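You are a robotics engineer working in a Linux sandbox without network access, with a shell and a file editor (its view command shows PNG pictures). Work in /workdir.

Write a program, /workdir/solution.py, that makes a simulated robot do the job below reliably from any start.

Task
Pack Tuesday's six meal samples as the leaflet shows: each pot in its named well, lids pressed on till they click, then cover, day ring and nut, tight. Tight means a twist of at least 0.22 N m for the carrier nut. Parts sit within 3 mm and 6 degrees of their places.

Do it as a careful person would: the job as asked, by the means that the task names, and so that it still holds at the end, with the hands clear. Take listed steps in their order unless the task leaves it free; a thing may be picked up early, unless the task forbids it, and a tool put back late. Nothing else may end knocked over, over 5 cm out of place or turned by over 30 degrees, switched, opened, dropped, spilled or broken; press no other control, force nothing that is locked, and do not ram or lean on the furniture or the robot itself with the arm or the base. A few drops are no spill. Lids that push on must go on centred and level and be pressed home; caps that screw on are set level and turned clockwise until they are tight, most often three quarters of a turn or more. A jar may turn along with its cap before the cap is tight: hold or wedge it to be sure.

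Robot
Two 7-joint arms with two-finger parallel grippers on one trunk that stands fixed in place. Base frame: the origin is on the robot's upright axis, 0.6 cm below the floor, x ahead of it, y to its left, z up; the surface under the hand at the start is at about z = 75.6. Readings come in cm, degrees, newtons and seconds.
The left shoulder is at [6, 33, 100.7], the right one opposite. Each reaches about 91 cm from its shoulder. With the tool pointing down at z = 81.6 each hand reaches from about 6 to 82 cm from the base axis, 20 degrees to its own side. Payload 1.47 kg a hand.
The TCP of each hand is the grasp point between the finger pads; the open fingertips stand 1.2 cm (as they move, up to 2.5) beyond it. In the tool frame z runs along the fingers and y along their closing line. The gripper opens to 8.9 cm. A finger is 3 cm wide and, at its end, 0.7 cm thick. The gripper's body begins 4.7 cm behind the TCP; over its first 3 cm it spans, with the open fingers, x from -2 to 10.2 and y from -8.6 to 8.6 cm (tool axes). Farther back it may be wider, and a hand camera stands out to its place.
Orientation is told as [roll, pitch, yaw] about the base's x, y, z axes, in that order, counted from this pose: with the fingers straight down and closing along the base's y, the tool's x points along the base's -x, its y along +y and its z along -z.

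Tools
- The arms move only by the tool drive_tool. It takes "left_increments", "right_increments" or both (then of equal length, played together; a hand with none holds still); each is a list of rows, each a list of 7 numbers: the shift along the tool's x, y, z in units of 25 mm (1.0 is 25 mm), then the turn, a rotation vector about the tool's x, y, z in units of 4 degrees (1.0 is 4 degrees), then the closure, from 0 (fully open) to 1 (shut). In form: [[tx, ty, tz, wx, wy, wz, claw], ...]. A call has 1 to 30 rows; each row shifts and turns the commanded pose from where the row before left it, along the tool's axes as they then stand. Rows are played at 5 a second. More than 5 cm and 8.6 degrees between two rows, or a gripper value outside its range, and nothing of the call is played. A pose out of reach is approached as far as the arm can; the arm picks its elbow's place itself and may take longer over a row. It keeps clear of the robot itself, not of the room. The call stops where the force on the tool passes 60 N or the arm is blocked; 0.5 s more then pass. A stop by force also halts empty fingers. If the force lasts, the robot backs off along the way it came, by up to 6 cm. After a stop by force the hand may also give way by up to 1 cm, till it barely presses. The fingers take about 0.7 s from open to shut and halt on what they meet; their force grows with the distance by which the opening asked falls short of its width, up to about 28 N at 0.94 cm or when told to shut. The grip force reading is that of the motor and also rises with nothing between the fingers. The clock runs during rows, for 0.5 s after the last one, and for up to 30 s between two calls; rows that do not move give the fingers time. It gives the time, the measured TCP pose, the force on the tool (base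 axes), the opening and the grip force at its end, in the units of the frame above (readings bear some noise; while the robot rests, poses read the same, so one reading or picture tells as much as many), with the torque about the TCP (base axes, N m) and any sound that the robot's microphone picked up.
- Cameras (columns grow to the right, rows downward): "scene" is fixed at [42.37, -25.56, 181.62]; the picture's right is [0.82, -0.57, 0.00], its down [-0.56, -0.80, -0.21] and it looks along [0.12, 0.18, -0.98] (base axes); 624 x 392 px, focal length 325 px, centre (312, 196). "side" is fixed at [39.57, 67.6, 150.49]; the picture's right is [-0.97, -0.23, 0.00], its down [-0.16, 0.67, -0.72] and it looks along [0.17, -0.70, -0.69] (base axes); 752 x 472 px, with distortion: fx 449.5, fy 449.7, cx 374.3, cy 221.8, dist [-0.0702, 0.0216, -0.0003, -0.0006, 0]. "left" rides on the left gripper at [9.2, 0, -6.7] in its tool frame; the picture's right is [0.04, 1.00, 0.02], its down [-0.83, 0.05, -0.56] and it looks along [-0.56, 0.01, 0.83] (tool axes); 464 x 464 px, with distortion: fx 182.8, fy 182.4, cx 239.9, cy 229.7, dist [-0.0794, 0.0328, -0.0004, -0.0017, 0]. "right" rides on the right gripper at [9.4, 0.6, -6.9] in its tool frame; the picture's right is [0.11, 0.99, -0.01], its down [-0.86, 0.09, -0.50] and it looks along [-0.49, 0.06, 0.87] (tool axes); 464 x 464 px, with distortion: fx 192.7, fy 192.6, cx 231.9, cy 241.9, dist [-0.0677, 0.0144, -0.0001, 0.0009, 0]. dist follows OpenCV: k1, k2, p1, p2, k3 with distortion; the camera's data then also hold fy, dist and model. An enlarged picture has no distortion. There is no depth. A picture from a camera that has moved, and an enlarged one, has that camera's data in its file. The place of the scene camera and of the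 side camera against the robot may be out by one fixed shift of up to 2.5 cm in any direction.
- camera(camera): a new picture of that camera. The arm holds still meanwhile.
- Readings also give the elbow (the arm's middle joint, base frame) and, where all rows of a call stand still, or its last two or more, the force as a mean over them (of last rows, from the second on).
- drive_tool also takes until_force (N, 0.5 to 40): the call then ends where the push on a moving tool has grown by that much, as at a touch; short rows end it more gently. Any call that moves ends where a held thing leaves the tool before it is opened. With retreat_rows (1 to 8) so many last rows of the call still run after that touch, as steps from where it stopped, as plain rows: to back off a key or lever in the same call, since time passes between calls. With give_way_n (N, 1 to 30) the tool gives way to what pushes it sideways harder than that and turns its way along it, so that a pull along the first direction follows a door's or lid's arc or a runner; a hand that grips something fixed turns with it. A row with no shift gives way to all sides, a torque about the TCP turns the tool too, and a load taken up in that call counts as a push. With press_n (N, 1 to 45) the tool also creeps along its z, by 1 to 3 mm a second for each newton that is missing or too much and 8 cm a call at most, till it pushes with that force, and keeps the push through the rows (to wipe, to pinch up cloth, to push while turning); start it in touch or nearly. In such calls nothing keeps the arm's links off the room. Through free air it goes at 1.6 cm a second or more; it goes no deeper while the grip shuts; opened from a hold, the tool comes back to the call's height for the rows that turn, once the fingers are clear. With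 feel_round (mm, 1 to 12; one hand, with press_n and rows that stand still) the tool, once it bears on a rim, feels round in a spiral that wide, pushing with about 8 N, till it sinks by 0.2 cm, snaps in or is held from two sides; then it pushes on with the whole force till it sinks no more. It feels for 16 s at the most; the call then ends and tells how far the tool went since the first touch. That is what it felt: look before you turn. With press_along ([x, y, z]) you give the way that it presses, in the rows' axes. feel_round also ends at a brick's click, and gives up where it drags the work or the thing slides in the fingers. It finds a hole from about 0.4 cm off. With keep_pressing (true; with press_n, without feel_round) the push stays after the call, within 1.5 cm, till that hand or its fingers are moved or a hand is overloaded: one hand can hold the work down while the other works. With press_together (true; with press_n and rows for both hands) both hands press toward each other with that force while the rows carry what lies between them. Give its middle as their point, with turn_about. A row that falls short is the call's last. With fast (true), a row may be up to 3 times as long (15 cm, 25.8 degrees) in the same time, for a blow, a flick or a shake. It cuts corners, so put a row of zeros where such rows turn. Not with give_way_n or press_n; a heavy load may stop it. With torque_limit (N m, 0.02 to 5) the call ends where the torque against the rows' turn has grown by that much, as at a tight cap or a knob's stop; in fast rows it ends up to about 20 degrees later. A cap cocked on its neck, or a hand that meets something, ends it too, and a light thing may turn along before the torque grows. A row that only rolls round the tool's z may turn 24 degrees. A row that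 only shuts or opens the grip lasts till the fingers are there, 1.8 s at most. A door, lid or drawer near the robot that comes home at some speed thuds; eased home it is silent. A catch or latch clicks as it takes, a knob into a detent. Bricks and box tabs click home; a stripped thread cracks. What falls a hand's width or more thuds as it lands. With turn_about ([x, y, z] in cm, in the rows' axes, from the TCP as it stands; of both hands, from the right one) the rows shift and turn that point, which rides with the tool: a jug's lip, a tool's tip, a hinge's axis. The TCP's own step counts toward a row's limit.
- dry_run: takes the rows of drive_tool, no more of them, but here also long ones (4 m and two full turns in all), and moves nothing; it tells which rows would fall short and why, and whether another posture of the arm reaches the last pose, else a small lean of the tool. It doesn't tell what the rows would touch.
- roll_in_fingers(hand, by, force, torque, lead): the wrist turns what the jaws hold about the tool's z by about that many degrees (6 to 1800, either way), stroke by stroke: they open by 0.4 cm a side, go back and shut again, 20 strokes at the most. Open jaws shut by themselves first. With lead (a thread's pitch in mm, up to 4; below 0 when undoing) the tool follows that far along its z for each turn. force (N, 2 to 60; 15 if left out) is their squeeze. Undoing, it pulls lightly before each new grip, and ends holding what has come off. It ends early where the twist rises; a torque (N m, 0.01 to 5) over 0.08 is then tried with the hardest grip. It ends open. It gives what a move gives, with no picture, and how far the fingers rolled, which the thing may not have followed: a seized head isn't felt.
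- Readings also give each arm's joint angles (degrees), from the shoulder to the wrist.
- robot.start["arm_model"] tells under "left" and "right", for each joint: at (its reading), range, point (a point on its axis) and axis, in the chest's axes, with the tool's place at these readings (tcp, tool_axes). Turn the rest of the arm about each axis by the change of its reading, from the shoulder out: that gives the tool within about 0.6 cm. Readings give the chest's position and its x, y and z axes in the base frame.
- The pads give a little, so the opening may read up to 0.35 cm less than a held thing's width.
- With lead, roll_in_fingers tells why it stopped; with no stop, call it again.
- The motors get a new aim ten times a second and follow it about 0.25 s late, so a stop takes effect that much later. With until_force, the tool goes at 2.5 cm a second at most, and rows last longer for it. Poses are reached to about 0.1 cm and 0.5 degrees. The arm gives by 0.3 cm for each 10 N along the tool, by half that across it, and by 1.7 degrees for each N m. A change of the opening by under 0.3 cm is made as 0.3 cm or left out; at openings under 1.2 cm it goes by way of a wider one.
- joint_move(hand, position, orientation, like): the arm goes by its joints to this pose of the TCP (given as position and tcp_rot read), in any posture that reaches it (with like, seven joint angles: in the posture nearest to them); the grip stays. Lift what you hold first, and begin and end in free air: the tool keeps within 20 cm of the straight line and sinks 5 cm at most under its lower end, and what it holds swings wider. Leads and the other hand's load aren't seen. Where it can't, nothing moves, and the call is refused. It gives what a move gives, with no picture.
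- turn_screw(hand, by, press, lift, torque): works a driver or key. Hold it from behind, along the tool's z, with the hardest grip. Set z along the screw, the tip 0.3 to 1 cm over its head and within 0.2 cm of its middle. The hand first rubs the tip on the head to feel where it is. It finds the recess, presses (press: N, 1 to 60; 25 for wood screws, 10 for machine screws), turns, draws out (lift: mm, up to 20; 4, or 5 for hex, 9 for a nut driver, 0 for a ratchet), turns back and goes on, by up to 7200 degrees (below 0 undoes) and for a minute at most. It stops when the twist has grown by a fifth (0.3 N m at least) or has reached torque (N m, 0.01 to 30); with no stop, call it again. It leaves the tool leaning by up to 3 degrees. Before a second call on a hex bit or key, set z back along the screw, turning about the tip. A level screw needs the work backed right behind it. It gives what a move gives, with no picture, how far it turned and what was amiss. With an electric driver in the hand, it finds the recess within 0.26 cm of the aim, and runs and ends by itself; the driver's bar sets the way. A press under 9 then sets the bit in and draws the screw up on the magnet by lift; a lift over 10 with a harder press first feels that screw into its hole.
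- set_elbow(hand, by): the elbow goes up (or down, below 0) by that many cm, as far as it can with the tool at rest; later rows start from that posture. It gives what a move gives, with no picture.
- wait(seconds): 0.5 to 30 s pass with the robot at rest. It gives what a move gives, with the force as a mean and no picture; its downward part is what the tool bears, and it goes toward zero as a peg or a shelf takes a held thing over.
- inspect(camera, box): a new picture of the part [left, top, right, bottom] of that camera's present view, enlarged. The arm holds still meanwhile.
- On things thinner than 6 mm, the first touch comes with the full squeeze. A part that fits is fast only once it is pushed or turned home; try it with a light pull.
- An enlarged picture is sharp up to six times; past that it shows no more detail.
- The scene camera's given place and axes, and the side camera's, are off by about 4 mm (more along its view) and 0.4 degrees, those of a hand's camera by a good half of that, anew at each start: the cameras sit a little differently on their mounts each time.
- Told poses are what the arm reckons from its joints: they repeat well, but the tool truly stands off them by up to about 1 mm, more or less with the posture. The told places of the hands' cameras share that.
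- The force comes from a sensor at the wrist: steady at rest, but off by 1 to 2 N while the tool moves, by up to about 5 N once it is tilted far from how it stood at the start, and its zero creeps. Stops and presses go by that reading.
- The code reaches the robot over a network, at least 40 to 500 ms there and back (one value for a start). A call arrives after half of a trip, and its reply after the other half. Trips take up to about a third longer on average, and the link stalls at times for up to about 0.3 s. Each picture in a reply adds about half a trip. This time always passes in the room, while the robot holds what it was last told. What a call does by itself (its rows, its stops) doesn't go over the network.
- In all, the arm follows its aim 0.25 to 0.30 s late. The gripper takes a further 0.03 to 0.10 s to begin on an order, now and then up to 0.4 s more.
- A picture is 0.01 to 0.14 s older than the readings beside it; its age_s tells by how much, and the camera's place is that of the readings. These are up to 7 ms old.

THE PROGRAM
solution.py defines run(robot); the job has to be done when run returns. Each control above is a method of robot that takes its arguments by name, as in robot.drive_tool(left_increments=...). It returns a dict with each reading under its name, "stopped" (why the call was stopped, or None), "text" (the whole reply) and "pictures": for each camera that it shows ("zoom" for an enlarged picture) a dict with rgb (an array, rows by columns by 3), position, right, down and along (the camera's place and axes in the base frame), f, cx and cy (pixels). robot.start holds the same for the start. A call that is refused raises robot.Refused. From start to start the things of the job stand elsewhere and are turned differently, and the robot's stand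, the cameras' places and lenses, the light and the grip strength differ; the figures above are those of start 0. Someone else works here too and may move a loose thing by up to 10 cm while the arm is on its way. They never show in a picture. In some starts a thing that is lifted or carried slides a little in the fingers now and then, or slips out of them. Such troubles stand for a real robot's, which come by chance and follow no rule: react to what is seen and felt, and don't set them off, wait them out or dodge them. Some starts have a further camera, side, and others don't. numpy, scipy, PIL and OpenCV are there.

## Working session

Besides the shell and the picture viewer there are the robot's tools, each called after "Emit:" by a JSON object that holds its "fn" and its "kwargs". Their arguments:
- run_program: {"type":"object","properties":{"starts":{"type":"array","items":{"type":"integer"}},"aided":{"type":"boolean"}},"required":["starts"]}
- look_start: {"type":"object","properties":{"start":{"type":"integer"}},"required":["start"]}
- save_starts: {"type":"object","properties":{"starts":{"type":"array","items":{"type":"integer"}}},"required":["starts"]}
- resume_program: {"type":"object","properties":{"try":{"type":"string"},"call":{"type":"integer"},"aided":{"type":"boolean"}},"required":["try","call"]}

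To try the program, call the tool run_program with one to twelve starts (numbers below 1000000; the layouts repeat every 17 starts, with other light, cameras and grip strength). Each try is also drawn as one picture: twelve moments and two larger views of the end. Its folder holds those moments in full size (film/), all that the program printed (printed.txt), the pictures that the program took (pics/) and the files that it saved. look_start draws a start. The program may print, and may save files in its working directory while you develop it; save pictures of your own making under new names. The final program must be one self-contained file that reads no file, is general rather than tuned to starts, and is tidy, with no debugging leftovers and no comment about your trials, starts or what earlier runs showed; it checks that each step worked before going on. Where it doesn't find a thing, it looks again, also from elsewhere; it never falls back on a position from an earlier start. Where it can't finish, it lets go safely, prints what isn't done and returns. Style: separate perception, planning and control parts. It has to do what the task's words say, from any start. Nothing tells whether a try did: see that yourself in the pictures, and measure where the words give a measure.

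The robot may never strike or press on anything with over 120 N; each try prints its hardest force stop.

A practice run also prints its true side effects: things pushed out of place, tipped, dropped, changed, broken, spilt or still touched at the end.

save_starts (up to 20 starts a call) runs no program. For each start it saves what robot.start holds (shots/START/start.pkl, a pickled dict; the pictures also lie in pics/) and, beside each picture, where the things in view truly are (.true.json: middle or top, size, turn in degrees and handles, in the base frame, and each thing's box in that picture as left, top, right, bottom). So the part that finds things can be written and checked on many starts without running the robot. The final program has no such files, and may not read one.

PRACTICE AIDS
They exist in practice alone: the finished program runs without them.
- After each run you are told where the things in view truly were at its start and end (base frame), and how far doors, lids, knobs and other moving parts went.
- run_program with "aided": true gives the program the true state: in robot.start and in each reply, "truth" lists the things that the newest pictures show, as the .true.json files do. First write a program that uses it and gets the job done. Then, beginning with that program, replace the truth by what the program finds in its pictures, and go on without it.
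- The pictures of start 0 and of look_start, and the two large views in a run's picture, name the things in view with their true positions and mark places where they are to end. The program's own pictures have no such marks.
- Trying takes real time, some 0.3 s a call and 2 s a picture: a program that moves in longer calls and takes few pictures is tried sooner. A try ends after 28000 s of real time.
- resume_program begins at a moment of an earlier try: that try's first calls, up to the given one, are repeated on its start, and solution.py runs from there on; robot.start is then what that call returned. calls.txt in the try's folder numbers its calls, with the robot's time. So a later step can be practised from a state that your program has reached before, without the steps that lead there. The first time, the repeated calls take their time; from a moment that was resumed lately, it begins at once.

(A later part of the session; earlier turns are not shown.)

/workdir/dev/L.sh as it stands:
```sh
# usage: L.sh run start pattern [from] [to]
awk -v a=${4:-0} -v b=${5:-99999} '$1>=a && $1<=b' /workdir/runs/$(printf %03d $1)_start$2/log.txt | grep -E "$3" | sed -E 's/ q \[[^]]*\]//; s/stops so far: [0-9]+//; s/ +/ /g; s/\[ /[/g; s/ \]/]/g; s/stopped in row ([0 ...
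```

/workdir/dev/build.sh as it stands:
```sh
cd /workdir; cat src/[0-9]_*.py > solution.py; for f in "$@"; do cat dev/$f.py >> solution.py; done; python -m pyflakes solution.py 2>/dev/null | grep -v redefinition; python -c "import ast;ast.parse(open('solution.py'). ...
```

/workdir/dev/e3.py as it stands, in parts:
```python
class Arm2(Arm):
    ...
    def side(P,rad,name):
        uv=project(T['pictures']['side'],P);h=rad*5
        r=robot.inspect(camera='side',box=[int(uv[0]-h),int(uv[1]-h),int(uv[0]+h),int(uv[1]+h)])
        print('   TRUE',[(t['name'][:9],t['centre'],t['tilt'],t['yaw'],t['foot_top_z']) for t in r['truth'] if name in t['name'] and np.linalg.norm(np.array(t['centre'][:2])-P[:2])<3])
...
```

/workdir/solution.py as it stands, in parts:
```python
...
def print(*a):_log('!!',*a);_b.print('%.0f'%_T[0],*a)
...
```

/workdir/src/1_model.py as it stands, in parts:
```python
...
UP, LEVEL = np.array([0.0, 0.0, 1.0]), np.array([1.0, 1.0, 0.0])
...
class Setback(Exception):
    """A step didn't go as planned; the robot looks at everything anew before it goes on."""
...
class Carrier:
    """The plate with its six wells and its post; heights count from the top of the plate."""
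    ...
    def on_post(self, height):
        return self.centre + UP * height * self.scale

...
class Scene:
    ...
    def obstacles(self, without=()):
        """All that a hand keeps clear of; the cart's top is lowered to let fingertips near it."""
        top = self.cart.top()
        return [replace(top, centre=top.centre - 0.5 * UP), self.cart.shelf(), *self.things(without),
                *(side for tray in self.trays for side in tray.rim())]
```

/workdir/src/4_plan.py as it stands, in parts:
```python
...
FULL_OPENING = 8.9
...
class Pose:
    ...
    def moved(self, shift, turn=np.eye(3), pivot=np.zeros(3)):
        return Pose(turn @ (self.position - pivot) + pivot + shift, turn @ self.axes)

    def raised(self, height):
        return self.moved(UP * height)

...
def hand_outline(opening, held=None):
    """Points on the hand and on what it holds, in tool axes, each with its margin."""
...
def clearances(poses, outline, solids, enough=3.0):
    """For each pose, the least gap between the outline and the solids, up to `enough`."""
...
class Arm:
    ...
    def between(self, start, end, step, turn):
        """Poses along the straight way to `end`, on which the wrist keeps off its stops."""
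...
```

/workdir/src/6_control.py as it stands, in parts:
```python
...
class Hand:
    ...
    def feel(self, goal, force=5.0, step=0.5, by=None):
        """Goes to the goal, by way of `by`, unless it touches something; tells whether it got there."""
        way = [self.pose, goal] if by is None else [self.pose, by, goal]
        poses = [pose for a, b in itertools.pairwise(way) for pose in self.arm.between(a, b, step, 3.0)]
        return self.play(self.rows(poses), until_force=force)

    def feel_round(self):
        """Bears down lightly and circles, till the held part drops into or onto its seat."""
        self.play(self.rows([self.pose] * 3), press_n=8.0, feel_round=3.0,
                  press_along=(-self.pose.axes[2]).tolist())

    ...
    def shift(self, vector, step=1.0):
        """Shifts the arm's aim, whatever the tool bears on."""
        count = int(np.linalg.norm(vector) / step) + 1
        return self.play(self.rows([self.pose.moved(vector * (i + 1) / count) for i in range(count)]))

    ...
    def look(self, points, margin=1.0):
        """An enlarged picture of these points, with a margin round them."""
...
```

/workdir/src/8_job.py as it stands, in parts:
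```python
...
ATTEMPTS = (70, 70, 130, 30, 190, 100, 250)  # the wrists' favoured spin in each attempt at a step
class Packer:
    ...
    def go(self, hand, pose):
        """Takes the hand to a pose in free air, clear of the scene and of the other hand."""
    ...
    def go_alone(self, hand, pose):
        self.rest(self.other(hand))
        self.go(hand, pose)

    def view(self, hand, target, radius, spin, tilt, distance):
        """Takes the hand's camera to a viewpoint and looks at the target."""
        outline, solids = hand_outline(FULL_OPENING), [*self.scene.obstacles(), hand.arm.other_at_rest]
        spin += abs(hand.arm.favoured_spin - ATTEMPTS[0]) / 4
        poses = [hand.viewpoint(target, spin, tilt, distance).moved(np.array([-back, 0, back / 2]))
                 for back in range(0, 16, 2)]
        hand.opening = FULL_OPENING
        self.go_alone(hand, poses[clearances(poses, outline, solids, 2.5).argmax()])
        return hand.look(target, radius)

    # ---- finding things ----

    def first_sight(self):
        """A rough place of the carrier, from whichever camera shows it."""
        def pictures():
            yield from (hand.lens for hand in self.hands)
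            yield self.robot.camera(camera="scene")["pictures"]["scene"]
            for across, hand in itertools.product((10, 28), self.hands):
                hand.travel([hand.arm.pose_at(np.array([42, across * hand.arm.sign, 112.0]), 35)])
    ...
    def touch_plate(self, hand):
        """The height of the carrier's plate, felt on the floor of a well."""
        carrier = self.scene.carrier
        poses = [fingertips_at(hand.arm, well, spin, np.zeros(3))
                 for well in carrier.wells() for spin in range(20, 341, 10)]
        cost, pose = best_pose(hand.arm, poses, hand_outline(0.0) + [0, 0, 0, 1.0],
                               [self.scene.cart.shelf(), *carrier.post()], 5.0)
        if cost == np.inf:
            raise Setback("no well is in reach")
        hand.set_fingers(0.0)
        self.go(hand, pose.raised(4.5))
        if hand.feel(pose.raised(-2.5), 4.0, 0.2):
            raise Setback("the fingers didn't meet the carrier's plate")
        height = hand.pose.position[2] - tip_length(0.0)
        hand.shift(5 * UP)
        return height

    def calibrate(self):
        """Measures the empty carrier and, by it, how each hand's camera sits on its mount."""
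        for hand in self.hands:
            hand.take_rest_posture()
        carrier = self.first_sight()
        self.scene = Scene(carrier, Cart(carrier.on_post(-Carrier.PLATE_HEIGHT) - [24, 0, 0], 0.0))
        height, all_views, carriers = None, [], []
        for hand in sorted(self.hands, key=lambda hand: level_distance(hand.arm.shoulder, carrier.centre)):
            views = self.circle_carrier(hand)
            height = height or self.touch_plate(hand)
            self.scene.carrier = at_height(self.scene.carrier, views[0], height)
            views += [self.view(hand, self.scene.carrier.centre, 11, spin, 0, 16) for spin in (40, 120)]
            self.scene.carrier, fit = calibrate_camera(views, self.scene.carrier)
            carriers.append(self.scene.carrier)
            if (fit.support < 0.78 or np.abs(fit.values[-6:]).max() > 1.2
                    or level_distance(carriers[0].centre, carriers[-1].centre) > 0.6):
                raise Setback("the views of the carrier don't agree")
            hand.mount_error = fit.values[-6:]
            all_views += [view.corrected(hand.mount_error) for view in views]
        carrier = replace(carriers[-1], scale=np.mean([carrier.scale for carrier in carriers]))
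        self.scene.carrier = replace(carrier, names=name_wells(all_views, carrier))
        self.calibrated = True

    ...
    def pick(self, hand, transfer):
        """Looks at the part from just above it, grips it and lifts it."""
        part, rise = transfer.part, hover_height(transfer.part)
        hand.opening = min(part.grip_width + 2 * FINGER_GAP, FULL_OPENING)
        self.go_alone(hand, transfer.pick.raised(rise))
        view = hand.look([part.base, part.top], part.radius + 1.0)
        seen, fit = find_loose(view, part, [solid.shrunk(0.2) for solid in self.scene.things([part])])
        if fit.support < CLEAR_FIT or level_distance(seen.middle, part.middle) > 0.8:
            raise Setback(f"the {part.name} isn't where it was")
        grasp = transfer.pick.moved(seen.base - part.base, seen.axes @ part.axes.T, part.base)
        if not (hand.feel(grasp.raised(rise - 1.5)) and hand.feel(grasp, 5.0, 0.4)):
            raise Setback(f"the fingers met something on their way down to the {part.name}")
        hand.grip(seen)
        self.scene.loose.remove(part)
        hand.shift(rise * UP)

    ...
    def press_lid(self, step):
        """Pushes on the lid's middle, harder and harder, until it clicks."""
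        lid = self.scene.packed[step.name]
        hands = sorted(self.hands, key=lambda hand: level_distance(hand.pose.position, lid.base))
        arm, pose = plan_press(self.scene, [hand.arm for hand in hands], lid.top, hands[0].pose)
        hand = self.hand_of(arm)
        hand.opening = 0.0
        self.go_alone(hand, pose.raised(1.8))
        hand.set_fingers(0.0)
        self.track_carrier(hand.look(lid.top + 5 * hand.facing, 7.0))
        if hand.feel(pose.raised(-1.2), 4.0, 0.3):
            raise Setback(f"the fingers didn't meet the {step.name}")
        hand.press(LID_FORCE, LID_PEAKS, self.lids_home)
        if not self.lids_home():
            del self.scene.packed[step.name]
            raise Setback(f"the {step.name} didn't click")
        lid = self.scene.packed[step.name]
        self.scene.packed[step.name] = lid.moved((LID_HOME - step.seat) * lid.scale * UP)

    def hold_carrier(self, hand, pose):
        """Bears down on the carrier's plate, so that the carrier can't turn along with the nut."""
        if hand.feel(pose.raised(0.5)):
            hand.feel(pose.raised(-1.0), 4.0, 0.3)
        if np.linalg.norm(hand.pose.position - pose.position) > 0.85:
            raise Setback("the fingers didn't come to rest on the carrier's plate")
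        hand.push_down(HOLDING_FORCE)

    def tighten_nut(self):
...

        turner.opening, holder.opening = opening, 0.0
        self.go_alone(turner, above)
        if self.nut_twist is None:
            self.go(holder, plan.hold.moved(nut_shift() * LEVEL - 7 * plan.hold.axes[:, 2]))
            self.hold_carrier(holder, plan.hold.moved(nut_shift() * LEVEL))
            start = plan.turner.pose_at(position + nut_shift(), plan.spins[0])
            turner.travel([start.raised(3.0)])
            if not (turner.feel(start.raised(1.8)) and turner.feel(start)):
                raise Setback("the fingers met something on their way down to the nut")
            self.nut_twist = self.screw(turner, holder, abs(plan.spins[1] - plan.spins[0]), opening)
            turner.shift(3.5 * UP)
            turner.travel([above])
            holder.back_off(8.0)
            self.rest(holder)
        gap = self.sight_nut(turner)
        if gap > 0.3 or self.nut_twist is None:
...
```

```bash
cd /workdir && cp out/banked_030.py solution.py; python - <<'EOF'
L=[l.split() for l in open('runs/030_start250004/calls.txt')]
out=[];p=0
for l in L:
    t=float(l[1])
    if l[3]=='inspect':out.append(f'\n{l[0]} t={t}:')
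    else:out.append(f'{t-p:.1f}'+('J' if l[3]=='joint_move' else '')+''.join(l[4:]))
    p=t
print('\n'.join(l for l in ' '.join(out).split('\n') if len(l.split())>4))
EOF
W=200 bash dev/L.sh 31 250004 'press|push_down' | cut -c1-170 | head -60;  W=200 bash dev/L.sh 31 250004 'touch_plate'
```

```text
0.2 0.6 2.9J 2.4J 5.1 
10 t=20.8: 2.2 3.4 5.8 2.2 3.8 
50 t=122.0: 2.0 2.6 1.3 2.0 3.7 
56 t=134.0: 2.4 2.9 1.1 1.4 2.0 
64 t=147.5: 1.7 2.8 1.3 1.9 3.5 
70 t=159.0: 2.4 2.9 1.1 1.4 2.0 
78 t=172.6: 1.9 2.8 1.3 1.9 4.4 
84 t=185.3: 2.4 3.3 1.3 2.0 
91 t=199.4: 2.0 2.7 1.4 1.9 5.3 
97 t=213.0: 2.4 3.0 1.2 1.3 2.0 
105 t=227.1: 1.9 2.8 1.3 1.9 4.2 
111 t=239.6: 2.4 2.8 1.3 1.9 
119 t=257.0: 2.0 2.6 1.3 2.0 4.4 
125 t=269.7: 2.1 2.8 1.3 2.0 
133 t=290.0: 1.7 2.0 1.3 1.9 4.8 
139 t=302.1: 1.8 2.7 1.2 1.3 1.7 
148 t=314.7: 2.9 1.8 1.3 1.4 1.3 2.0 10.4 3.6 
157 t=339.8: 1.7 2.0 1.8 1.8 6.7 
163 t=354.2: 2.3 2.6 1.3 1.9 
171 t=366.4: 2.9 1.8 1.3 1.3 1.4 1.3 1.4 1.9 10.4 
181 t=390.5: 2.0 1.9 1.3 1.7 6.2 
187 t=403.9: 1.9 2.7 1.1 1.3 1.9 
196 t=416.6: 2.7 1.8 1.4 1.3 1.3 1.9 11.2 2.5 
205 t=441.1: 1.9 2.0 1.3 1.7 4.7 
211 t=453.2: 1.9 3.1 1.4 1.7 
219 t=465.3: 2.8 1.7 1.4 1.3 1.7 9.7 
226 t=484.3: 1.8 2.1 1.6 1.7 5.1 
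232 t=496.9: 2.0 3.1 1.4 1.7 
240 t=508.8: 2.7 1.7 1.4 1.4 1.7 5.1 
247 t=523.3: 1.7 2.0 1.4 1.7 7.4 1.4 
254 t=539.2: 2.0 2.5 1.3 1.8 
262 t=550.5: 2.6 1.9 1.3 1.3 1.7 4.5 
269 t=564.2: 1.7 1.9 1.4 1.8 1.4 2.5 3.5 
297 t=627.1: 1.8 2.0 1.3 1.7 5.3 
303 t=639.5: 1.9 5.8 1.3 1.7 
311 t=659.9: 1.7 1.8 1.4 1.6 5.0 
317 t=671.8: 2.0 4.1 1.2 1.3 1.6 
323 t=682.4: 6.0 4.0J 5.3 
327 t=698.2: 1.8 2.0 1.3 1.8 4.6 
333 t=710.0: 2.1 2.8 1.3 1.8 
343 t=734.0: 4.0 1.8 1.7 1.4 
348 t=743.3: 3.7 1.9 1.9 1.4 6.3 1.4 6.0 1.3 5.9 1.4 6.0 1.5 7.1 1.4 6.2 1.9 6.3 1.6 6.0 1.5 5.9 1.3 6.2 1.9 5.9 1.6 5.9 1.5 6.3 1.4 5.9 1.3 6.0 2.2 6.2 1.3 6.0 1.3 6.0 1.6 4.3 1.3 4.1 1.8 1.3 1.5 1.4 1.4 1.4 1.4 1.3 1.4 1.3 1.3 1.7 3.0 1.4 4.1 3.6 
164 371 l travel<press_lid [59.74 11.4 87.13] F [0. -0.6 0.1] Tz 0.0 w 0.0
165 373 l set_fingers<press_lid [59.77 11.4 87.14] F [-0.2 -0.7 0.] Tz 0.0 w 0.0
166 373 ASM track_carrier<press_lid [-0. 0.02 -0.05 0.03] sup 0.79 604 [53.63 14.35 76.84] 34.8
167 376 l feel<press_lid [59.78 11.41 85.32] F [-0.2 -0.6 0.4] Tz 0.0 w 0.0 TOUCH 9
168 378 l settle<push_down [59.79 11.42 85.33] F [-0.1 -0.5 0.2] Tz 0.0 w 0.0
169 379 l shift<push_down [59.8 11.45 85.31] F [-0.5 -0.7 6.9] Tz 0.0 w 0.0
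170 380 l shift<push_down [59.78 11.42 85.28] F [0.2 0.1 14.] Tz 0.0 w 0.0
171 382 l shift<push_down [59.76 11.43 85.18] F [-1.2 0.6 20.4] Tz 0.0 w 0.0 heard: snap
172 384 l shift<press [59.78 11.43 87.85] F [0. -0.8 0.1] Tz 0.0 w 0.0
186 421 l travel<press_lid [59.16 18.24 87.06] F [-0.1 -0.6 -0.2] Tz -0.01 w 0.0
187 422 l set_fingers<press_lid [59.17 18.26 87.06] F [0.1 -0.6 -0.1] Tz 0.0 w 0.0
188 422 ASM track_carrier<press_lid [0. 0.04 -0.02 -0.26] sup 0.67 465 [53.62 14.38 76.84] 34.5
189 425 l feel<press_lid [59.22 18.2 85.32] F [0.1 -0.6 0.3] Tz 0.0 w 0.0 TOUCH 8
190 427 l settle<push_down [59.23 18.2 85.32] F [0. -0.6 -0.1] Tz 0.0 w 0.0
191 428 l shift<push_down [59.23 18.18 85.3] F [-0.5 -0.5 6.6] Tz 0.0 w 0.0
192 429 l shift<push_down [59.25 18.15 85.28] F [-0.9 0.2 13.4] Tz 0.0 w 0.0
193 431 l shift<push_down [59.17 18.19 85.19] F [-1.1 0.1 19.1] Tz 0.0 w 0.0 heard: snap
194 433 l shift<press [59.21 18.16 87.83] F [0.1 -0.6 -0.3] Tz 0.0 w 0.0
209 469 l travel<press_lid [52.92 21.13 87.14] F [0.1 -0.8 -0.4] Tz 0.0 w 0.0
210 470 l set_fingers<press_lid [52.92 21.13 87.14] F [0. -0.7 -0.4] Tz 0.0 w 0.0
211 470 ASM track_carrier<press_lid [0.09 0.01 0.1 -0.21] sup 0.63 467 [53.6 14.36 76.84] 35.1
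212 473 l feel<press_lid [52.95 21.17 85.32] F [0.2 -0.6 0.5] Tz 0.0 w 0.0 TOUCH 9
213 475 l settle<push_down [52.95 21.16 85.32] F [0.3 -0.7 0.4] Tz 0.0 w 0.0
214 476 l shift<push_down [52.91 21.17 85.3] F [-0.3 -0.8 7.7] Tz 0.0 w 0.0
215 478 l shift<push_down [52.94 21.16 85.28] F [-0.6 -0.3 15.2] Tz 0.0 w 0.0
216 479 l shift<push_down [52.92 21.18 85.18] F [-2.3 0.3 22.1] Tz 0.0 w 0.0 heard: snap
217 481 l shift<press [52.94 21.21 87.83] F [0.4 -0.9 -0.3] Tz 0.0 w 0.0
232 516 l travel<press_lid [47.5 17.18 87.1] F [0.1 -0.8 -0.4] Tz 0.0 w 0.0
233 518 l set_fingers<press_lid [47.49 17.18 87.1] F [0.2 -0.8 -0.3] Tz 0.0 w 0.0
234 518 ASM track_carrier<press_lid [-0.02 -0.05 -0.03 -0.19] sup 0.78 382 [53.6 14.33 76.84] 34.9
235 521 l feel<press_lid [47.45 17.26 85.32] F [0. -0.8 0.5] Tz 0.0 w 0.0 TOUCH 8
236 522 l settle<push_down [47.46 17.26 85.32] F [0.1 -0.8 0.3] Tz -0.01 w 0.0
237 524 l shift<push_down [47.5 17.22 85.32] F [-0.8 -0.8 7.6] Tz 0.0 w 0.0
238 525 l shift<push_down [47.47 17.22 85.18] F [-0.3 -1.2 14.6] Tz 0.0 w 0.0 heard: snap
239 527 l shift<press [47.43 17.22 87.78] F [0.1 -0.4 -0.5] Tz 0.01 w 0.0
253 559 l travel<press_lid [48.03 10.47 87.13] F [0.2 -0.7 -0.5] Tz 0.0 w 0.0
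254 560 l set_fingers<press_lid [48.03 10.47 87.13] F [0.2 -0.6 -0.5] Tz 0.0 w 0.0
255 560 ASM track_carrier<press_lid [0.02 -0.03 -0.13 0.04] sup 0.77 314 [53.66 14.35 76.84] 35.0
256 563 l feel<press_lid [48.08 10.47 85.34] F [0.1 -0.3 0.2] Tz 0.01 w 0.0 TOUCH 9
257 565 l settle<push_down [48.09 10.46 85.34] F [0.1 -0.4 -0.3] Tz 0.0 w 0.0
258 566 l shift<push_down [48.11 10.46 85.31] F [-0.4 0. 7.5] Tz 0.01 w 0.0
259 568 l shift<push_down [48.09 10.45 85.19] F [-0.3 0. 13.5] Tz 0.0 w 0.0 heard: snap
260 570 l shift<press [48.05 10.43 87.82] F [-0.1 -0.6 -0.6] Tz -0.01 w 0.0
276 602 l travel<press_lid [54.08 7.55 87.15] F [0.1 -0.5 -0.2] Tz 0.0 w 0.0
277 603 l set_fingers<press_lid [54.07 7.54 87.1] F [0. -0.6 -0.6] Tz -0.01 w 0.0
278 603 ASM track_carrier<press_lid [0.03 -0.04 0.01 -0.41] sup 0.74 288 [53.56 14.33 76.84] 34.3
279 606 l feel<press_lid [54.1 7.6 85.32] F [-0.1 -0.6 0.2] Tz 0.0 w 0.0 TOUCH 8
280 608 l settle<push_down [54.09 7.6 85.32] F [-0.4 -0.6 -0.2] Tz 0.01 w 0.0
281 609 l shift<push_down [54.15 7.56 85.32] F [1.2 -0.9 5.6] Tz 0.01 w 0.0
282 610 l shift<push_down [54.11 7.56 85.3] F [-0.6 -0.5 13.5] Tz 0.01 w 0.0
283 612 l shift<push_down [54.1 7.58 85.18] F [-1.2 0.2 19.4] Tz 0.0 w 0.0 heard: snap
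284 614 l shift<press [54.11 7.55 87.78] F [-0.1 -0.6 -0.9] Tz 0.0 w 0.0
334 723 r settle<push_down [49.19 4.87 79.1] F [-1. -0.8 1.] Tz -0.04 w 0.0
335 725 r shift<push_down [49.19 4.86 79.09] F [-1.5 -0.2 7.2] Tz -0.04 w 0.0
336 726 r shift<push_down [49.18 4.86 79.08] F [-1.7 -1.2 11.9] Tz -0.02 w 0.0
381 884 r settle<push_down [49.19 4.86 79.09] F [-0.8 -0.4 1.1] Tz -0.04 w 0.0
382 886 r shift<push_down [49.2 4.86 79.08] F [-2.6 -1.1 8.9] Tz -0.03 w 0.0
383 887 r shift<push_down [49.2 4.85 79.08] F [-2.5 -1.4 11.9] Tz -0.02 w 0.0
 11 23 l set_fingers<touch_plate [40.64 11.7 95.93] F [-0.2 0. 0.] Tz -0.01 w 0.0
 12 26 l travel<touch_plate [46.08 19.81 83.45] F [-0.2 -0.1 0.1] Tz 0.0 w 0.0
 13 31 l feel<touch_plate [46.11 19.79 80.62] F [-0.4 0.2 0.2] Tz 0.0 w 0.0 TOUCH 17
 14 33 l shift<touch_plate [46.07 19.77 85.64] F [-0.2 0.2 0.1] Tz 0.0 w 0.0
 29 66 l set_fingers<touch_plate [47.71 12.48 95.95] F [0. 0.2 0.1] Tz -0.03 w 0.0
 30 68 l travel<touch_plate [48.02 10.38 83.32] F [-0.1 0.3 0.] Tz 0.0 w 0.0
 31 74 l feel<touch_plate [48.08 10.35 79.25] F [-0.1 0.4 0.] Tz -0.01 w 0.0 TOUCH 23
 32 76 l shift<touch_plate [48.03 10.32 84.27] F [0.1 0.6 -0.2] Tz -0.01 w 0.0
```

```bash
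cd /workdir && cat > solution.py <<'EOF'
def run(robot):
    print([l for l in robot.start.get("text","").splitlines() if "stop" in l or "heard" in l or "force" in l])
    raise SystemExit
EOF
```

```text
(no output)
```

Emit:
{"fn": "resume_program", "kwargs": {"try": "030_start250004", "call": 268}}

```text
start 250004: the program ran to its end; ended at 564 s after 0 calls; force stops 1, the hardest at 60 N; side effects: none; picture: runs/032_start250004/film.png
truly, at the start (base frame, cm): sample carrier middle [46.8, 13.0, 81.5], turned -84.0 degrees; soup sample pot middle [48.5, 37.5, 78.8], turned -133.0 degrees; stew sample pot middle [50.1, 29.4, 78.8], turned -177.0 degrees; peas sample pot middle [48.9, -5.0, 78.8], turned -18.0 degrees; mash sample pot middle [49.5, -20.7, 78.8], turned 52.0 degrees; carrots sample pot middle [47.3, -12.8, 78.8], turned 156.0 degrees; berries sample pot middle [49.3, 47.4, 78.8], turned -23.0 degrees; carrier cover middle [59.7, 35.2, 77.0], turned 96.0 degrees; tuesday ring middle [57.7, -12.2, 76.7], turned -157.0 degrees; sample lid middle [39.7, 31.9, 76.9], turned -86.0 degrees; sample lid middle [41.3, 45.5, 76.9], turned 152.0 degrees; sample lid middle [39.4, 38.8, 76.9], turned 86.0 degrees; sample lid middle [41.1, -21.3, 76.9], turned 88.0 degrees; sample lid middle [40.5, -3.9, 76.9], turned 38.0 degrees; sample lid middle [39.9, -13.8, 76.9], turned -179.0 degrees; carrier nut middle [61.0, -6.2, 77.0], turned 141.0 degrees
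truly, at the end (base frame, cm): sample carrier middle [46.8, 13.0, 81.5], turned -84.0 degrees; soup sample pot middle [46.1, 19.6, 79.5], turned -97.0 degrees; stew sample pot middle [52.2, 16.9, 79.5], turned 172.0 degrees; peas sample pot middle [52.8, 10.2, 79.5], turned -23.0 degrees; mash sample pot middle [47.3, 6.2, 79.5], turned 90.0 degrees; carrots sample pot middle [41.1, 9.0, 79.5], turned -174.0 degrees; berries sample pot middle [40.4, 15.8, 79.5], turned -85.0 degrees; carrier cover middle [59.7, 35.2, 77.0], turned 96.0 degrees; tuesday ring middle [57.7, -12.2, 76.7], turned -157.0 degrees; sample lid middle [47.3, 6.2, 82.0], turned 119.0 degrees; sample lid middle [40.4, 15.8, 82.0], turned 110.0 degrees; sample lid middle [41.1, 9.0, 82.0], turned 45.0 degrees; sample lid middle [46.1, 19.6, 82.0], turned 160.0 degrees; sample lid middle [52.8, 10.2, 82.0], turned -5.0 degrees; sample lid middle [52.2, 16.9, 82.0], turned 141.0 degrees; carrier nut middle [61.0, -6.2, 77.0], turned 141.0 degrees
['left_ft_force: [0.2, -0.5, -0.3]', 'left_finger_force: 0.1', 'right_ft_force: [-0.7, -0.2, 0.6]', 'right_finger_force: 22.7', 'stops so far: 1, the hardest at 60 N']
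```

Emit:
{"fn": "resume_program", "kwargs": {"try": "030_start250004", "call": 138}}

```text
start 250004: the program ran to its end; ended at 302 s after 0 calls; force stops 1, the hardest at 60 N; side effects: samples lid is still touched; picture: runs/033_start250004/film.png
truly, at the start (base frame, cm): sample carrier middle [46.8, 13.0, 81.5], turned -84.0 degrees; soup sample pot middle [48.5, 37.5, 78.8], turned -133.0 degrees; stew sample pot middle [50.1, 29.4, 78.8], turned -177.0 degrees; peas sample pot middle [48.9, -5.0, 78.8], turned -18.0 degrees; mash sample pot middle [49.5, -20.7, 78.8], turned 52.0 degrees; carrots sample pot middle [47.3, -12.8, 78.8], turned 156.0 degrees; berries sample pot middle [49.3, 47.4, 78.8], turned -23.0 degrees; carrier cover middle [59.7, 35.2, 77.0], turned 96.0 degrees; tuesday ring middle [57.7, -12.2, 76.7], turned -157.0 degrees; sample lid middle [39.7, 31.9, 76.9], turned -86.0 degrees; sample lid middle [41.3, 45.5, 76.9], turned 152.0 degrees; sample lid middle [39.4, 38.8, 76.9], turned 86.0 degrees; sample lid middle [41.1, -21.3, 76.9], turned 88.0 degrees; sample lid middle [40.5, -3.9, 76.9], turned 38.0 degrees; sample lid middle [39.9, -13.8, 76.9], turned -179.0 degrees; carrier nut middle [61.0, -6.2, 77.0], turned 141.0 degrees
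truly, at the end (base frame, cm): sample carrier middle [46.8, 13.0, 81.5], turned -84.0 degrees; soup sample pot middle [46.1, 19.7, 79.5], turned -97.0 degrees; stew sample pot middle [52.2, 16.8, 79.5], turned 172.0 degrees; peas sample pot middle [52.9, 10.1, 79.5], turned -23.0 degrees; mash sample pot middle [47.4, 6.2, 79.5], turned 89.0 degrees; carrots sample pot middle [41.2, 8.9, 79.5], turned -174.0 degrees; berries sample pot middle [40.6, 15.8, 79.5], turned -85.0 degrees; carrier cover middle [59.7, 35.2, 77.0], turned 96.0 degrees; tuesday ring middle [57.7, -12.2, 76.7], turned -157.0 degrees; sample lid middle [39.7, 31.9, 76.9], turned -86.0 degrees; sample lid middle [41.3, 45.5, 76.9], turned 152.0 degrees; sample lid middle [39.4, 38.8, 76.9], turned 86.0 degrees; sample lid middle [41.1, -21.3, 76.9], turned 88.0 degrees; sample lid middle [53.0, 10.1, 85.1], turned -4.0 degrees; sample lid middle [39.9, -13.8, 76.9], turned -179.0 degrees; carrier nut middle [61.0, -6.2, 77.0], turned 141.0 degrees
['left_ft_force: [-0.3, -0.3, 0.3]', 'left_finger_force: 27.4', 'right_ft_force: [-0.2, 0.3, 0.3]', 'right_finger_force: 0.0', 'stops so far: 1, the hardest at 60 N']
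```

Emit:
{"fn": "resume_program", "kwargs": {"try": "030_start250004", "call": 50}}

```text
start 250004: the program ran to its end; ended at 122 s after 0 calls; force stops 1, the hardest at 60 N; side effects: none; picture: runs/034_start250004/film.png
truly, at the start (base frame, cm): sample carrier middle [46.8, 13.0, 81.5], turned -84.0 degrees; soup sample pot middle [48.5, 37.5, 78.8], turned -133.0 degrees; stew sample pot middle [50.1, 29.4, 78.8], turned -177.0 degrees; peas sample pot middle [48.9, -5.0, 78.8], turned -18.0 degrees; mash sample pot middle [49.5, -20.7, 78.8], turned 52.0 degrees; carrots sample pot middle [47.3, -12.8, 78.8], turned 156.0 degrees; berries sample pot middle [49.3, 47.4, 78.8], turned -23.0 degrees; carrier cover middle [59.7, 35.2, 77.0], turned 96.0 degrees; tuesday ring middle [57.7, -12.2, 76.7], turned -157.0 degrees; sample lid middle [39.7, 31.9, 76.9], turned -86.0 degrees; sample lid middle [41.3, 45.5, 76.9], turned 152.0 degrees; sample lid middle [39.4, 38.8, 76.9], turned 86.0 degrees; sample lid middle [41.1, -21.3, 76.9], turned 88.0 degrees; sample lid middle [40.5, -3.9, 76.9], turned 38.0 degrees; sample lid middle [39.9, -13.8, 76.9], turned -179.0 degrees; carrier nut middle [61.0, -6.2, 77.0], turned 141.0 degrees
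truly, at the end (base frame, cm): sample carrier middle [46.8, 13.0, 81.5], turned -84.0 degrees; soup sample pot middle [48.5, 37.5, 78.8], turned -133.0 degrees; stew sample pot middle [50.1, 29.4, 78.8], turned -177.0 degrees; peas sample pot middle [48.9, -5.0, 78.8], turned -18.0 degrees; mash sample pot middle [49.5, -20.7, 78.8], turned 52.0 degrees; carrots sample pot middle [47.3, -12.8, 78.8], turned 156.0 degrees; berries sample pot middle [49.3, 47.4, 78.8], turned -23.0 degrees; carrier cover middle [59.7, 35.2, 77.0], turned 96.0 degrees; tuesday ring middle [57.7, -12.2, 76.7], turned -157.0 degrees; sample lid middle [39.7, 31.9, 76.9], turned -86.0 degrees; sample lid middle [41.3, 45.5, 76.9], turned 152.0 degrees; sample lid middle [39.4, 38.8, 76.9], turned 86.0 degrees; sample lid middle [41.1, -21.3, 76.9], turned 88.0 degrees; sample lid middle [40.5, -3.9, 76.9], turned 38.0 degrees; sample lid middle [39.9, -13.8, 76.9], turned -179.0 degrees; carrier nut middle [61.0, -6.2, 77.0], turned 141.0 degrees
[]
```

Emit:
{"fn": "resume_program", "kwargs": {"try": "030_start250004", "call": 13}}

```text
start 250004: the program ran to its end; ended at 32 s after 0 calls; force stops 1, the hardest at 60 N; side effects: samples base is still touched; picture: runs/035_start250004/film.png
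truly, at the start (base frame, cm): sample carrier middle [46.8, 13.0, 81.5], turned -84.0 degrees; soup sample pot middle [48.5, 37.5, 78.8], turned -133.0 degrees; stew sample pot middle [50.1, 29.4, 78.8], turned -177.0 degrees; peas sample pot middle [48.9, -5.0, 78.8], turned -18.0 degrees; mash sample pot middle [49.5, -20.7, 78.8], turned 52.0 degrees; carrots sample pot middle [47.3, -12.8, 78.8], turned 156.0 degrees; berries sample pot middle [49.3, 47.4, 78.8], turned -23.0 degrees; carrier cover middle [59.7, 35.2, 77.0], turned 96.0 degrees; tuesday ring middle [57.7, -12.2, 76.7], turned -157.0 degrees; sample lid middle [39.7, 31.9, 76.9], turned -86.0 degrees; sample lid middle [41.3, 45.5, 76.9], turned 152.0 degrees; sample lid middle [39.4, 38.8, 76.9], turned 86.0 degrees; sample lid middle [41.1, -21.3, 76.9], turned 88.0 degrees; sample lid middle [40.5, -3.9, 76.9], turned 38.0 degrees; sample lid middle [39.9, -13.8, 76.9], turned -179.0 degrees; carrier nut middle [61.0, -6.2, 77.0], turned 141.0 degrees
truly, at the end (base frame, cm): sample carrier middle [46.8, 13.0, 81.5], turned -84.0 degrees; soup sample pot middle [48.5, 37.5, 78.8], turned -133.0 degrees; stew sample pot middle [50.1, 29.4, 78.8], turned -177.0 degrees; peas sample pot middle [48.9, -5.0, 78.8], turned -18.0 degrees; mash sample pot middle [49.5, -20.7, 78.8], turned 52.0 degrees; carrots sample pot middle [47.3, -12.8, 78.8], turned 156.0 degrees; berries sample pot middle [49.3, 47.4, 78.8], turned -23.0 degrees; carrier cover middle [59.7, 35.2, 77.0], turned 96.0 degrees; tuesday ring middle [57.7, -12.2, 76.7], turned -157.0 degrees; sample lid middle [39.7, 31.9, 76.9], turned -86.0 degrees; sample lid middle [41.3, 45.5, 76.9], turned 152.0 degrees; sample lid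 middle [39.4, 38.8, 76.9], turned 86.0 degrees; sample lid middle [41.1, -21.3, 76.9], turned 88.0 degrees; sample lid middle [40.5, -3.9, 76.9], turned 38.0 degrees; sample lid middle [39.9, -13.8, 76.9], turned -179.0 degrees; carrier nut middle [61.0, -6.2, 77.0], turned 141.0 degrees
['left_ft_force: [-0.5, 0.1, 0.7]', 'left_finger_force: 0.1', 'right_ft_force: [0.2, 0.0, 0.2]', 'right_finger_force: 0.0', 'stops so far: 1, the hardest at 60 N', 'stopped in row 25 (left hand): the force on the tool passed its limit at 60 N (the readings are from after the stop); the commanded pose is now the measured one']
```

```bash
cd /workdir && dev/E <<'E'
sub(6,'''    def feel_round(self):''','''    def touch(self, goal):
        """Creeps towards the goal till the bare fingertips meet something; tells whether they did."""
        return not self.feel(goal, 4.0, 0.1)

    def feel_round(self):''')
between(8,'    def view(self, hand','    # ---- finding things','''    def dip(self, hand, pose):
        """Feels its way straight down to a pose beside the post; gives the way back up."""
        rise = max(self.scene.carrier.on_post(Carrier.ROD_TOP)[2] + 4.0 - pose.position[2], 0.0)
        self.go_alone(hand, pose.raised(rise))
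        if not hand.feel(pose, 5.0, 0.2):
            hand.shift(rise * UP)
            raise Setback(f"the {hand.side} hand met something above the carrier")
        return rise * UP

    def viewpoint(self, hand, target, spin, tilt, distance):
        """A pose in free air to look at the target from; each new attempt looks from another side."""
        outline, solids = hand_outline(FULL_OPENING), [*self.scene.obstacles(), hand.arm.other_at_rest]
        spin += abs(hand.arm.favoured_spin - ATTEMPTS[0]) / 4
        poses = [hand.viewpoint(target, spin, tilt, distance).moved(np.array([-back, 0, back / 2]))
                 for back in range(0, 16, 2)]
        return poses[clearances(poses, outline, solids, 2.5).argmax()]

    def view(self, hand, target, radius, spin, tilt, distance):
        """Takes the hand's camera to a viewpoint and looks at the target."""
        hand.opening = FULL_OPENING
        self.go_alone(hand, self.viewpoint(hand, target, spin, tilt, distance))
        return hand.look(target, radius)

    def view_wells(self, hand, spin):
        """A close view of the empty carrier."""
        centre = self.scene.carrier.centre
        hand.opening = FULL_OPENING
        way_up = self.dip(hand, self.viewpoint(hand, centre, spin, 0, 16))
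        view = hand.look(centre, 11)
        hand.shift(way_up)
        return view

''')
sub(8,'''        self.go(hand, pose.raised(4.5))
        if hand.feel(pose.raised(-2.5), 4.0, 0.2):
''','''        way_up = self.dip(hand, pose.raised(3.0))
        if not hand.touch(pose.raised(-2.5)):
''')
sub(8,'        hand.shift(5 * UP)\n        return height','        hand.shift(way_up + 3.0 * UP)\n        return height')
sub(8,'views += [self.view(hand, self.scene.carrier.centre, 11, spin, 0, 16) for spin in (40, 120)]','views += [self.view_wells(hand, spin) for spin in (40, 120)]')
sub(8,'        if hand.feel(pose.raised(-1.2), 4.0, 0.3):','        if not hand.touch(pose.raised(-1.1)):')
sub(8,'            hand.feel(pose.raised(-1.0), 4.0, 0.3)','            hand.touch(pose.raised(-1.0))')
sub(8,'hand.feel(grasp, 5.0, 0.4)','hand.feel(grasp, 5.0, 0.25)')
sub(8,'and turner.feel(start)):','and turner.feel(start, 5.0, 0.25)):')
E
python dev/lint.py; bash dev/build.sh debug; grep -h "feel<touch_plate" runs/02[2-7]*/log.txt | grep -oE "stopped in row [0-9]+" | sort | uniq -c; W=120 bash dev/L.sh 31 650028 'travel<view' 0 32
```

```text
UNDEFINED self in top 190
UNDEFINED self in top 285
unused globals set()
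unused members set()
unknown attributes {'camera', 'start', 'joint_move', 'Refused', 'drive_tool', 'inspect'}
      1 stopped in row 14
      1 stopped in row 19
      2 stopped in row 20
      4 stopped in row 21
      3 stopped in row 23
      7 stopped in row 24
      6 stopped in row 25
      3 stopped in row 26
      4 stopped in row 27
      1 stopped in row 28
      1 stopped in row 29
 5 10 l travel<view [46.89 9.8 106.76] F [-0.1 0. 0.2] Tz -0.01 w 8.87
 7 13 l travel<view [43.57 14.9 95.29] F [0. -0.2 0.1] Tz 0.01 w 8.87
 9 18 l travel<view [41.75 9.37 96.27] F [-0.4 0.4 -0.5] Tz -0.04 w 8.87
 15 33 l travel<view [48.54 11.04 87.11] F [-0.1 0. 0.2] Tz -0.01 w 8.87
 17 36 l travel<view [45.35 15.68 86.13] F [0. -0.1 -0.1] Tz 0.0 w 8.87
 20 46 r travel<view [46.83 10.84 106.42] F [-0.5 0.3 0.4] Tz 0.01 w 8.87
 22 49 r travel<view [45.07 5.57 95.36] F [-0.4 0.2 0.6] Tz 0.0 w 8.87
 24 54 r travel<view [41.61 9.61 96.12] F [-0.4 -0.2 0.2] Tz 0.01 w 8.87
 26 56 r travel<view [48.24 11.32 87.31] F [-0.5 0.2 0.2] Tz 0.03 w 8.87
 28 59 r travel<view [46.8 5.86 86.3] F [0. 0.8 0.5] Tz 0.02 w 8.87
 30 62 r travel<view [46.23 10.92 108.44] F [-0.4 0. 0.1] Tz 0.01 w 8.87
 32 66 r travel<view [44.6 -6.64 108.62] F [-0.1 0.4 0.1] Tz -0.02 w 8.87
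```

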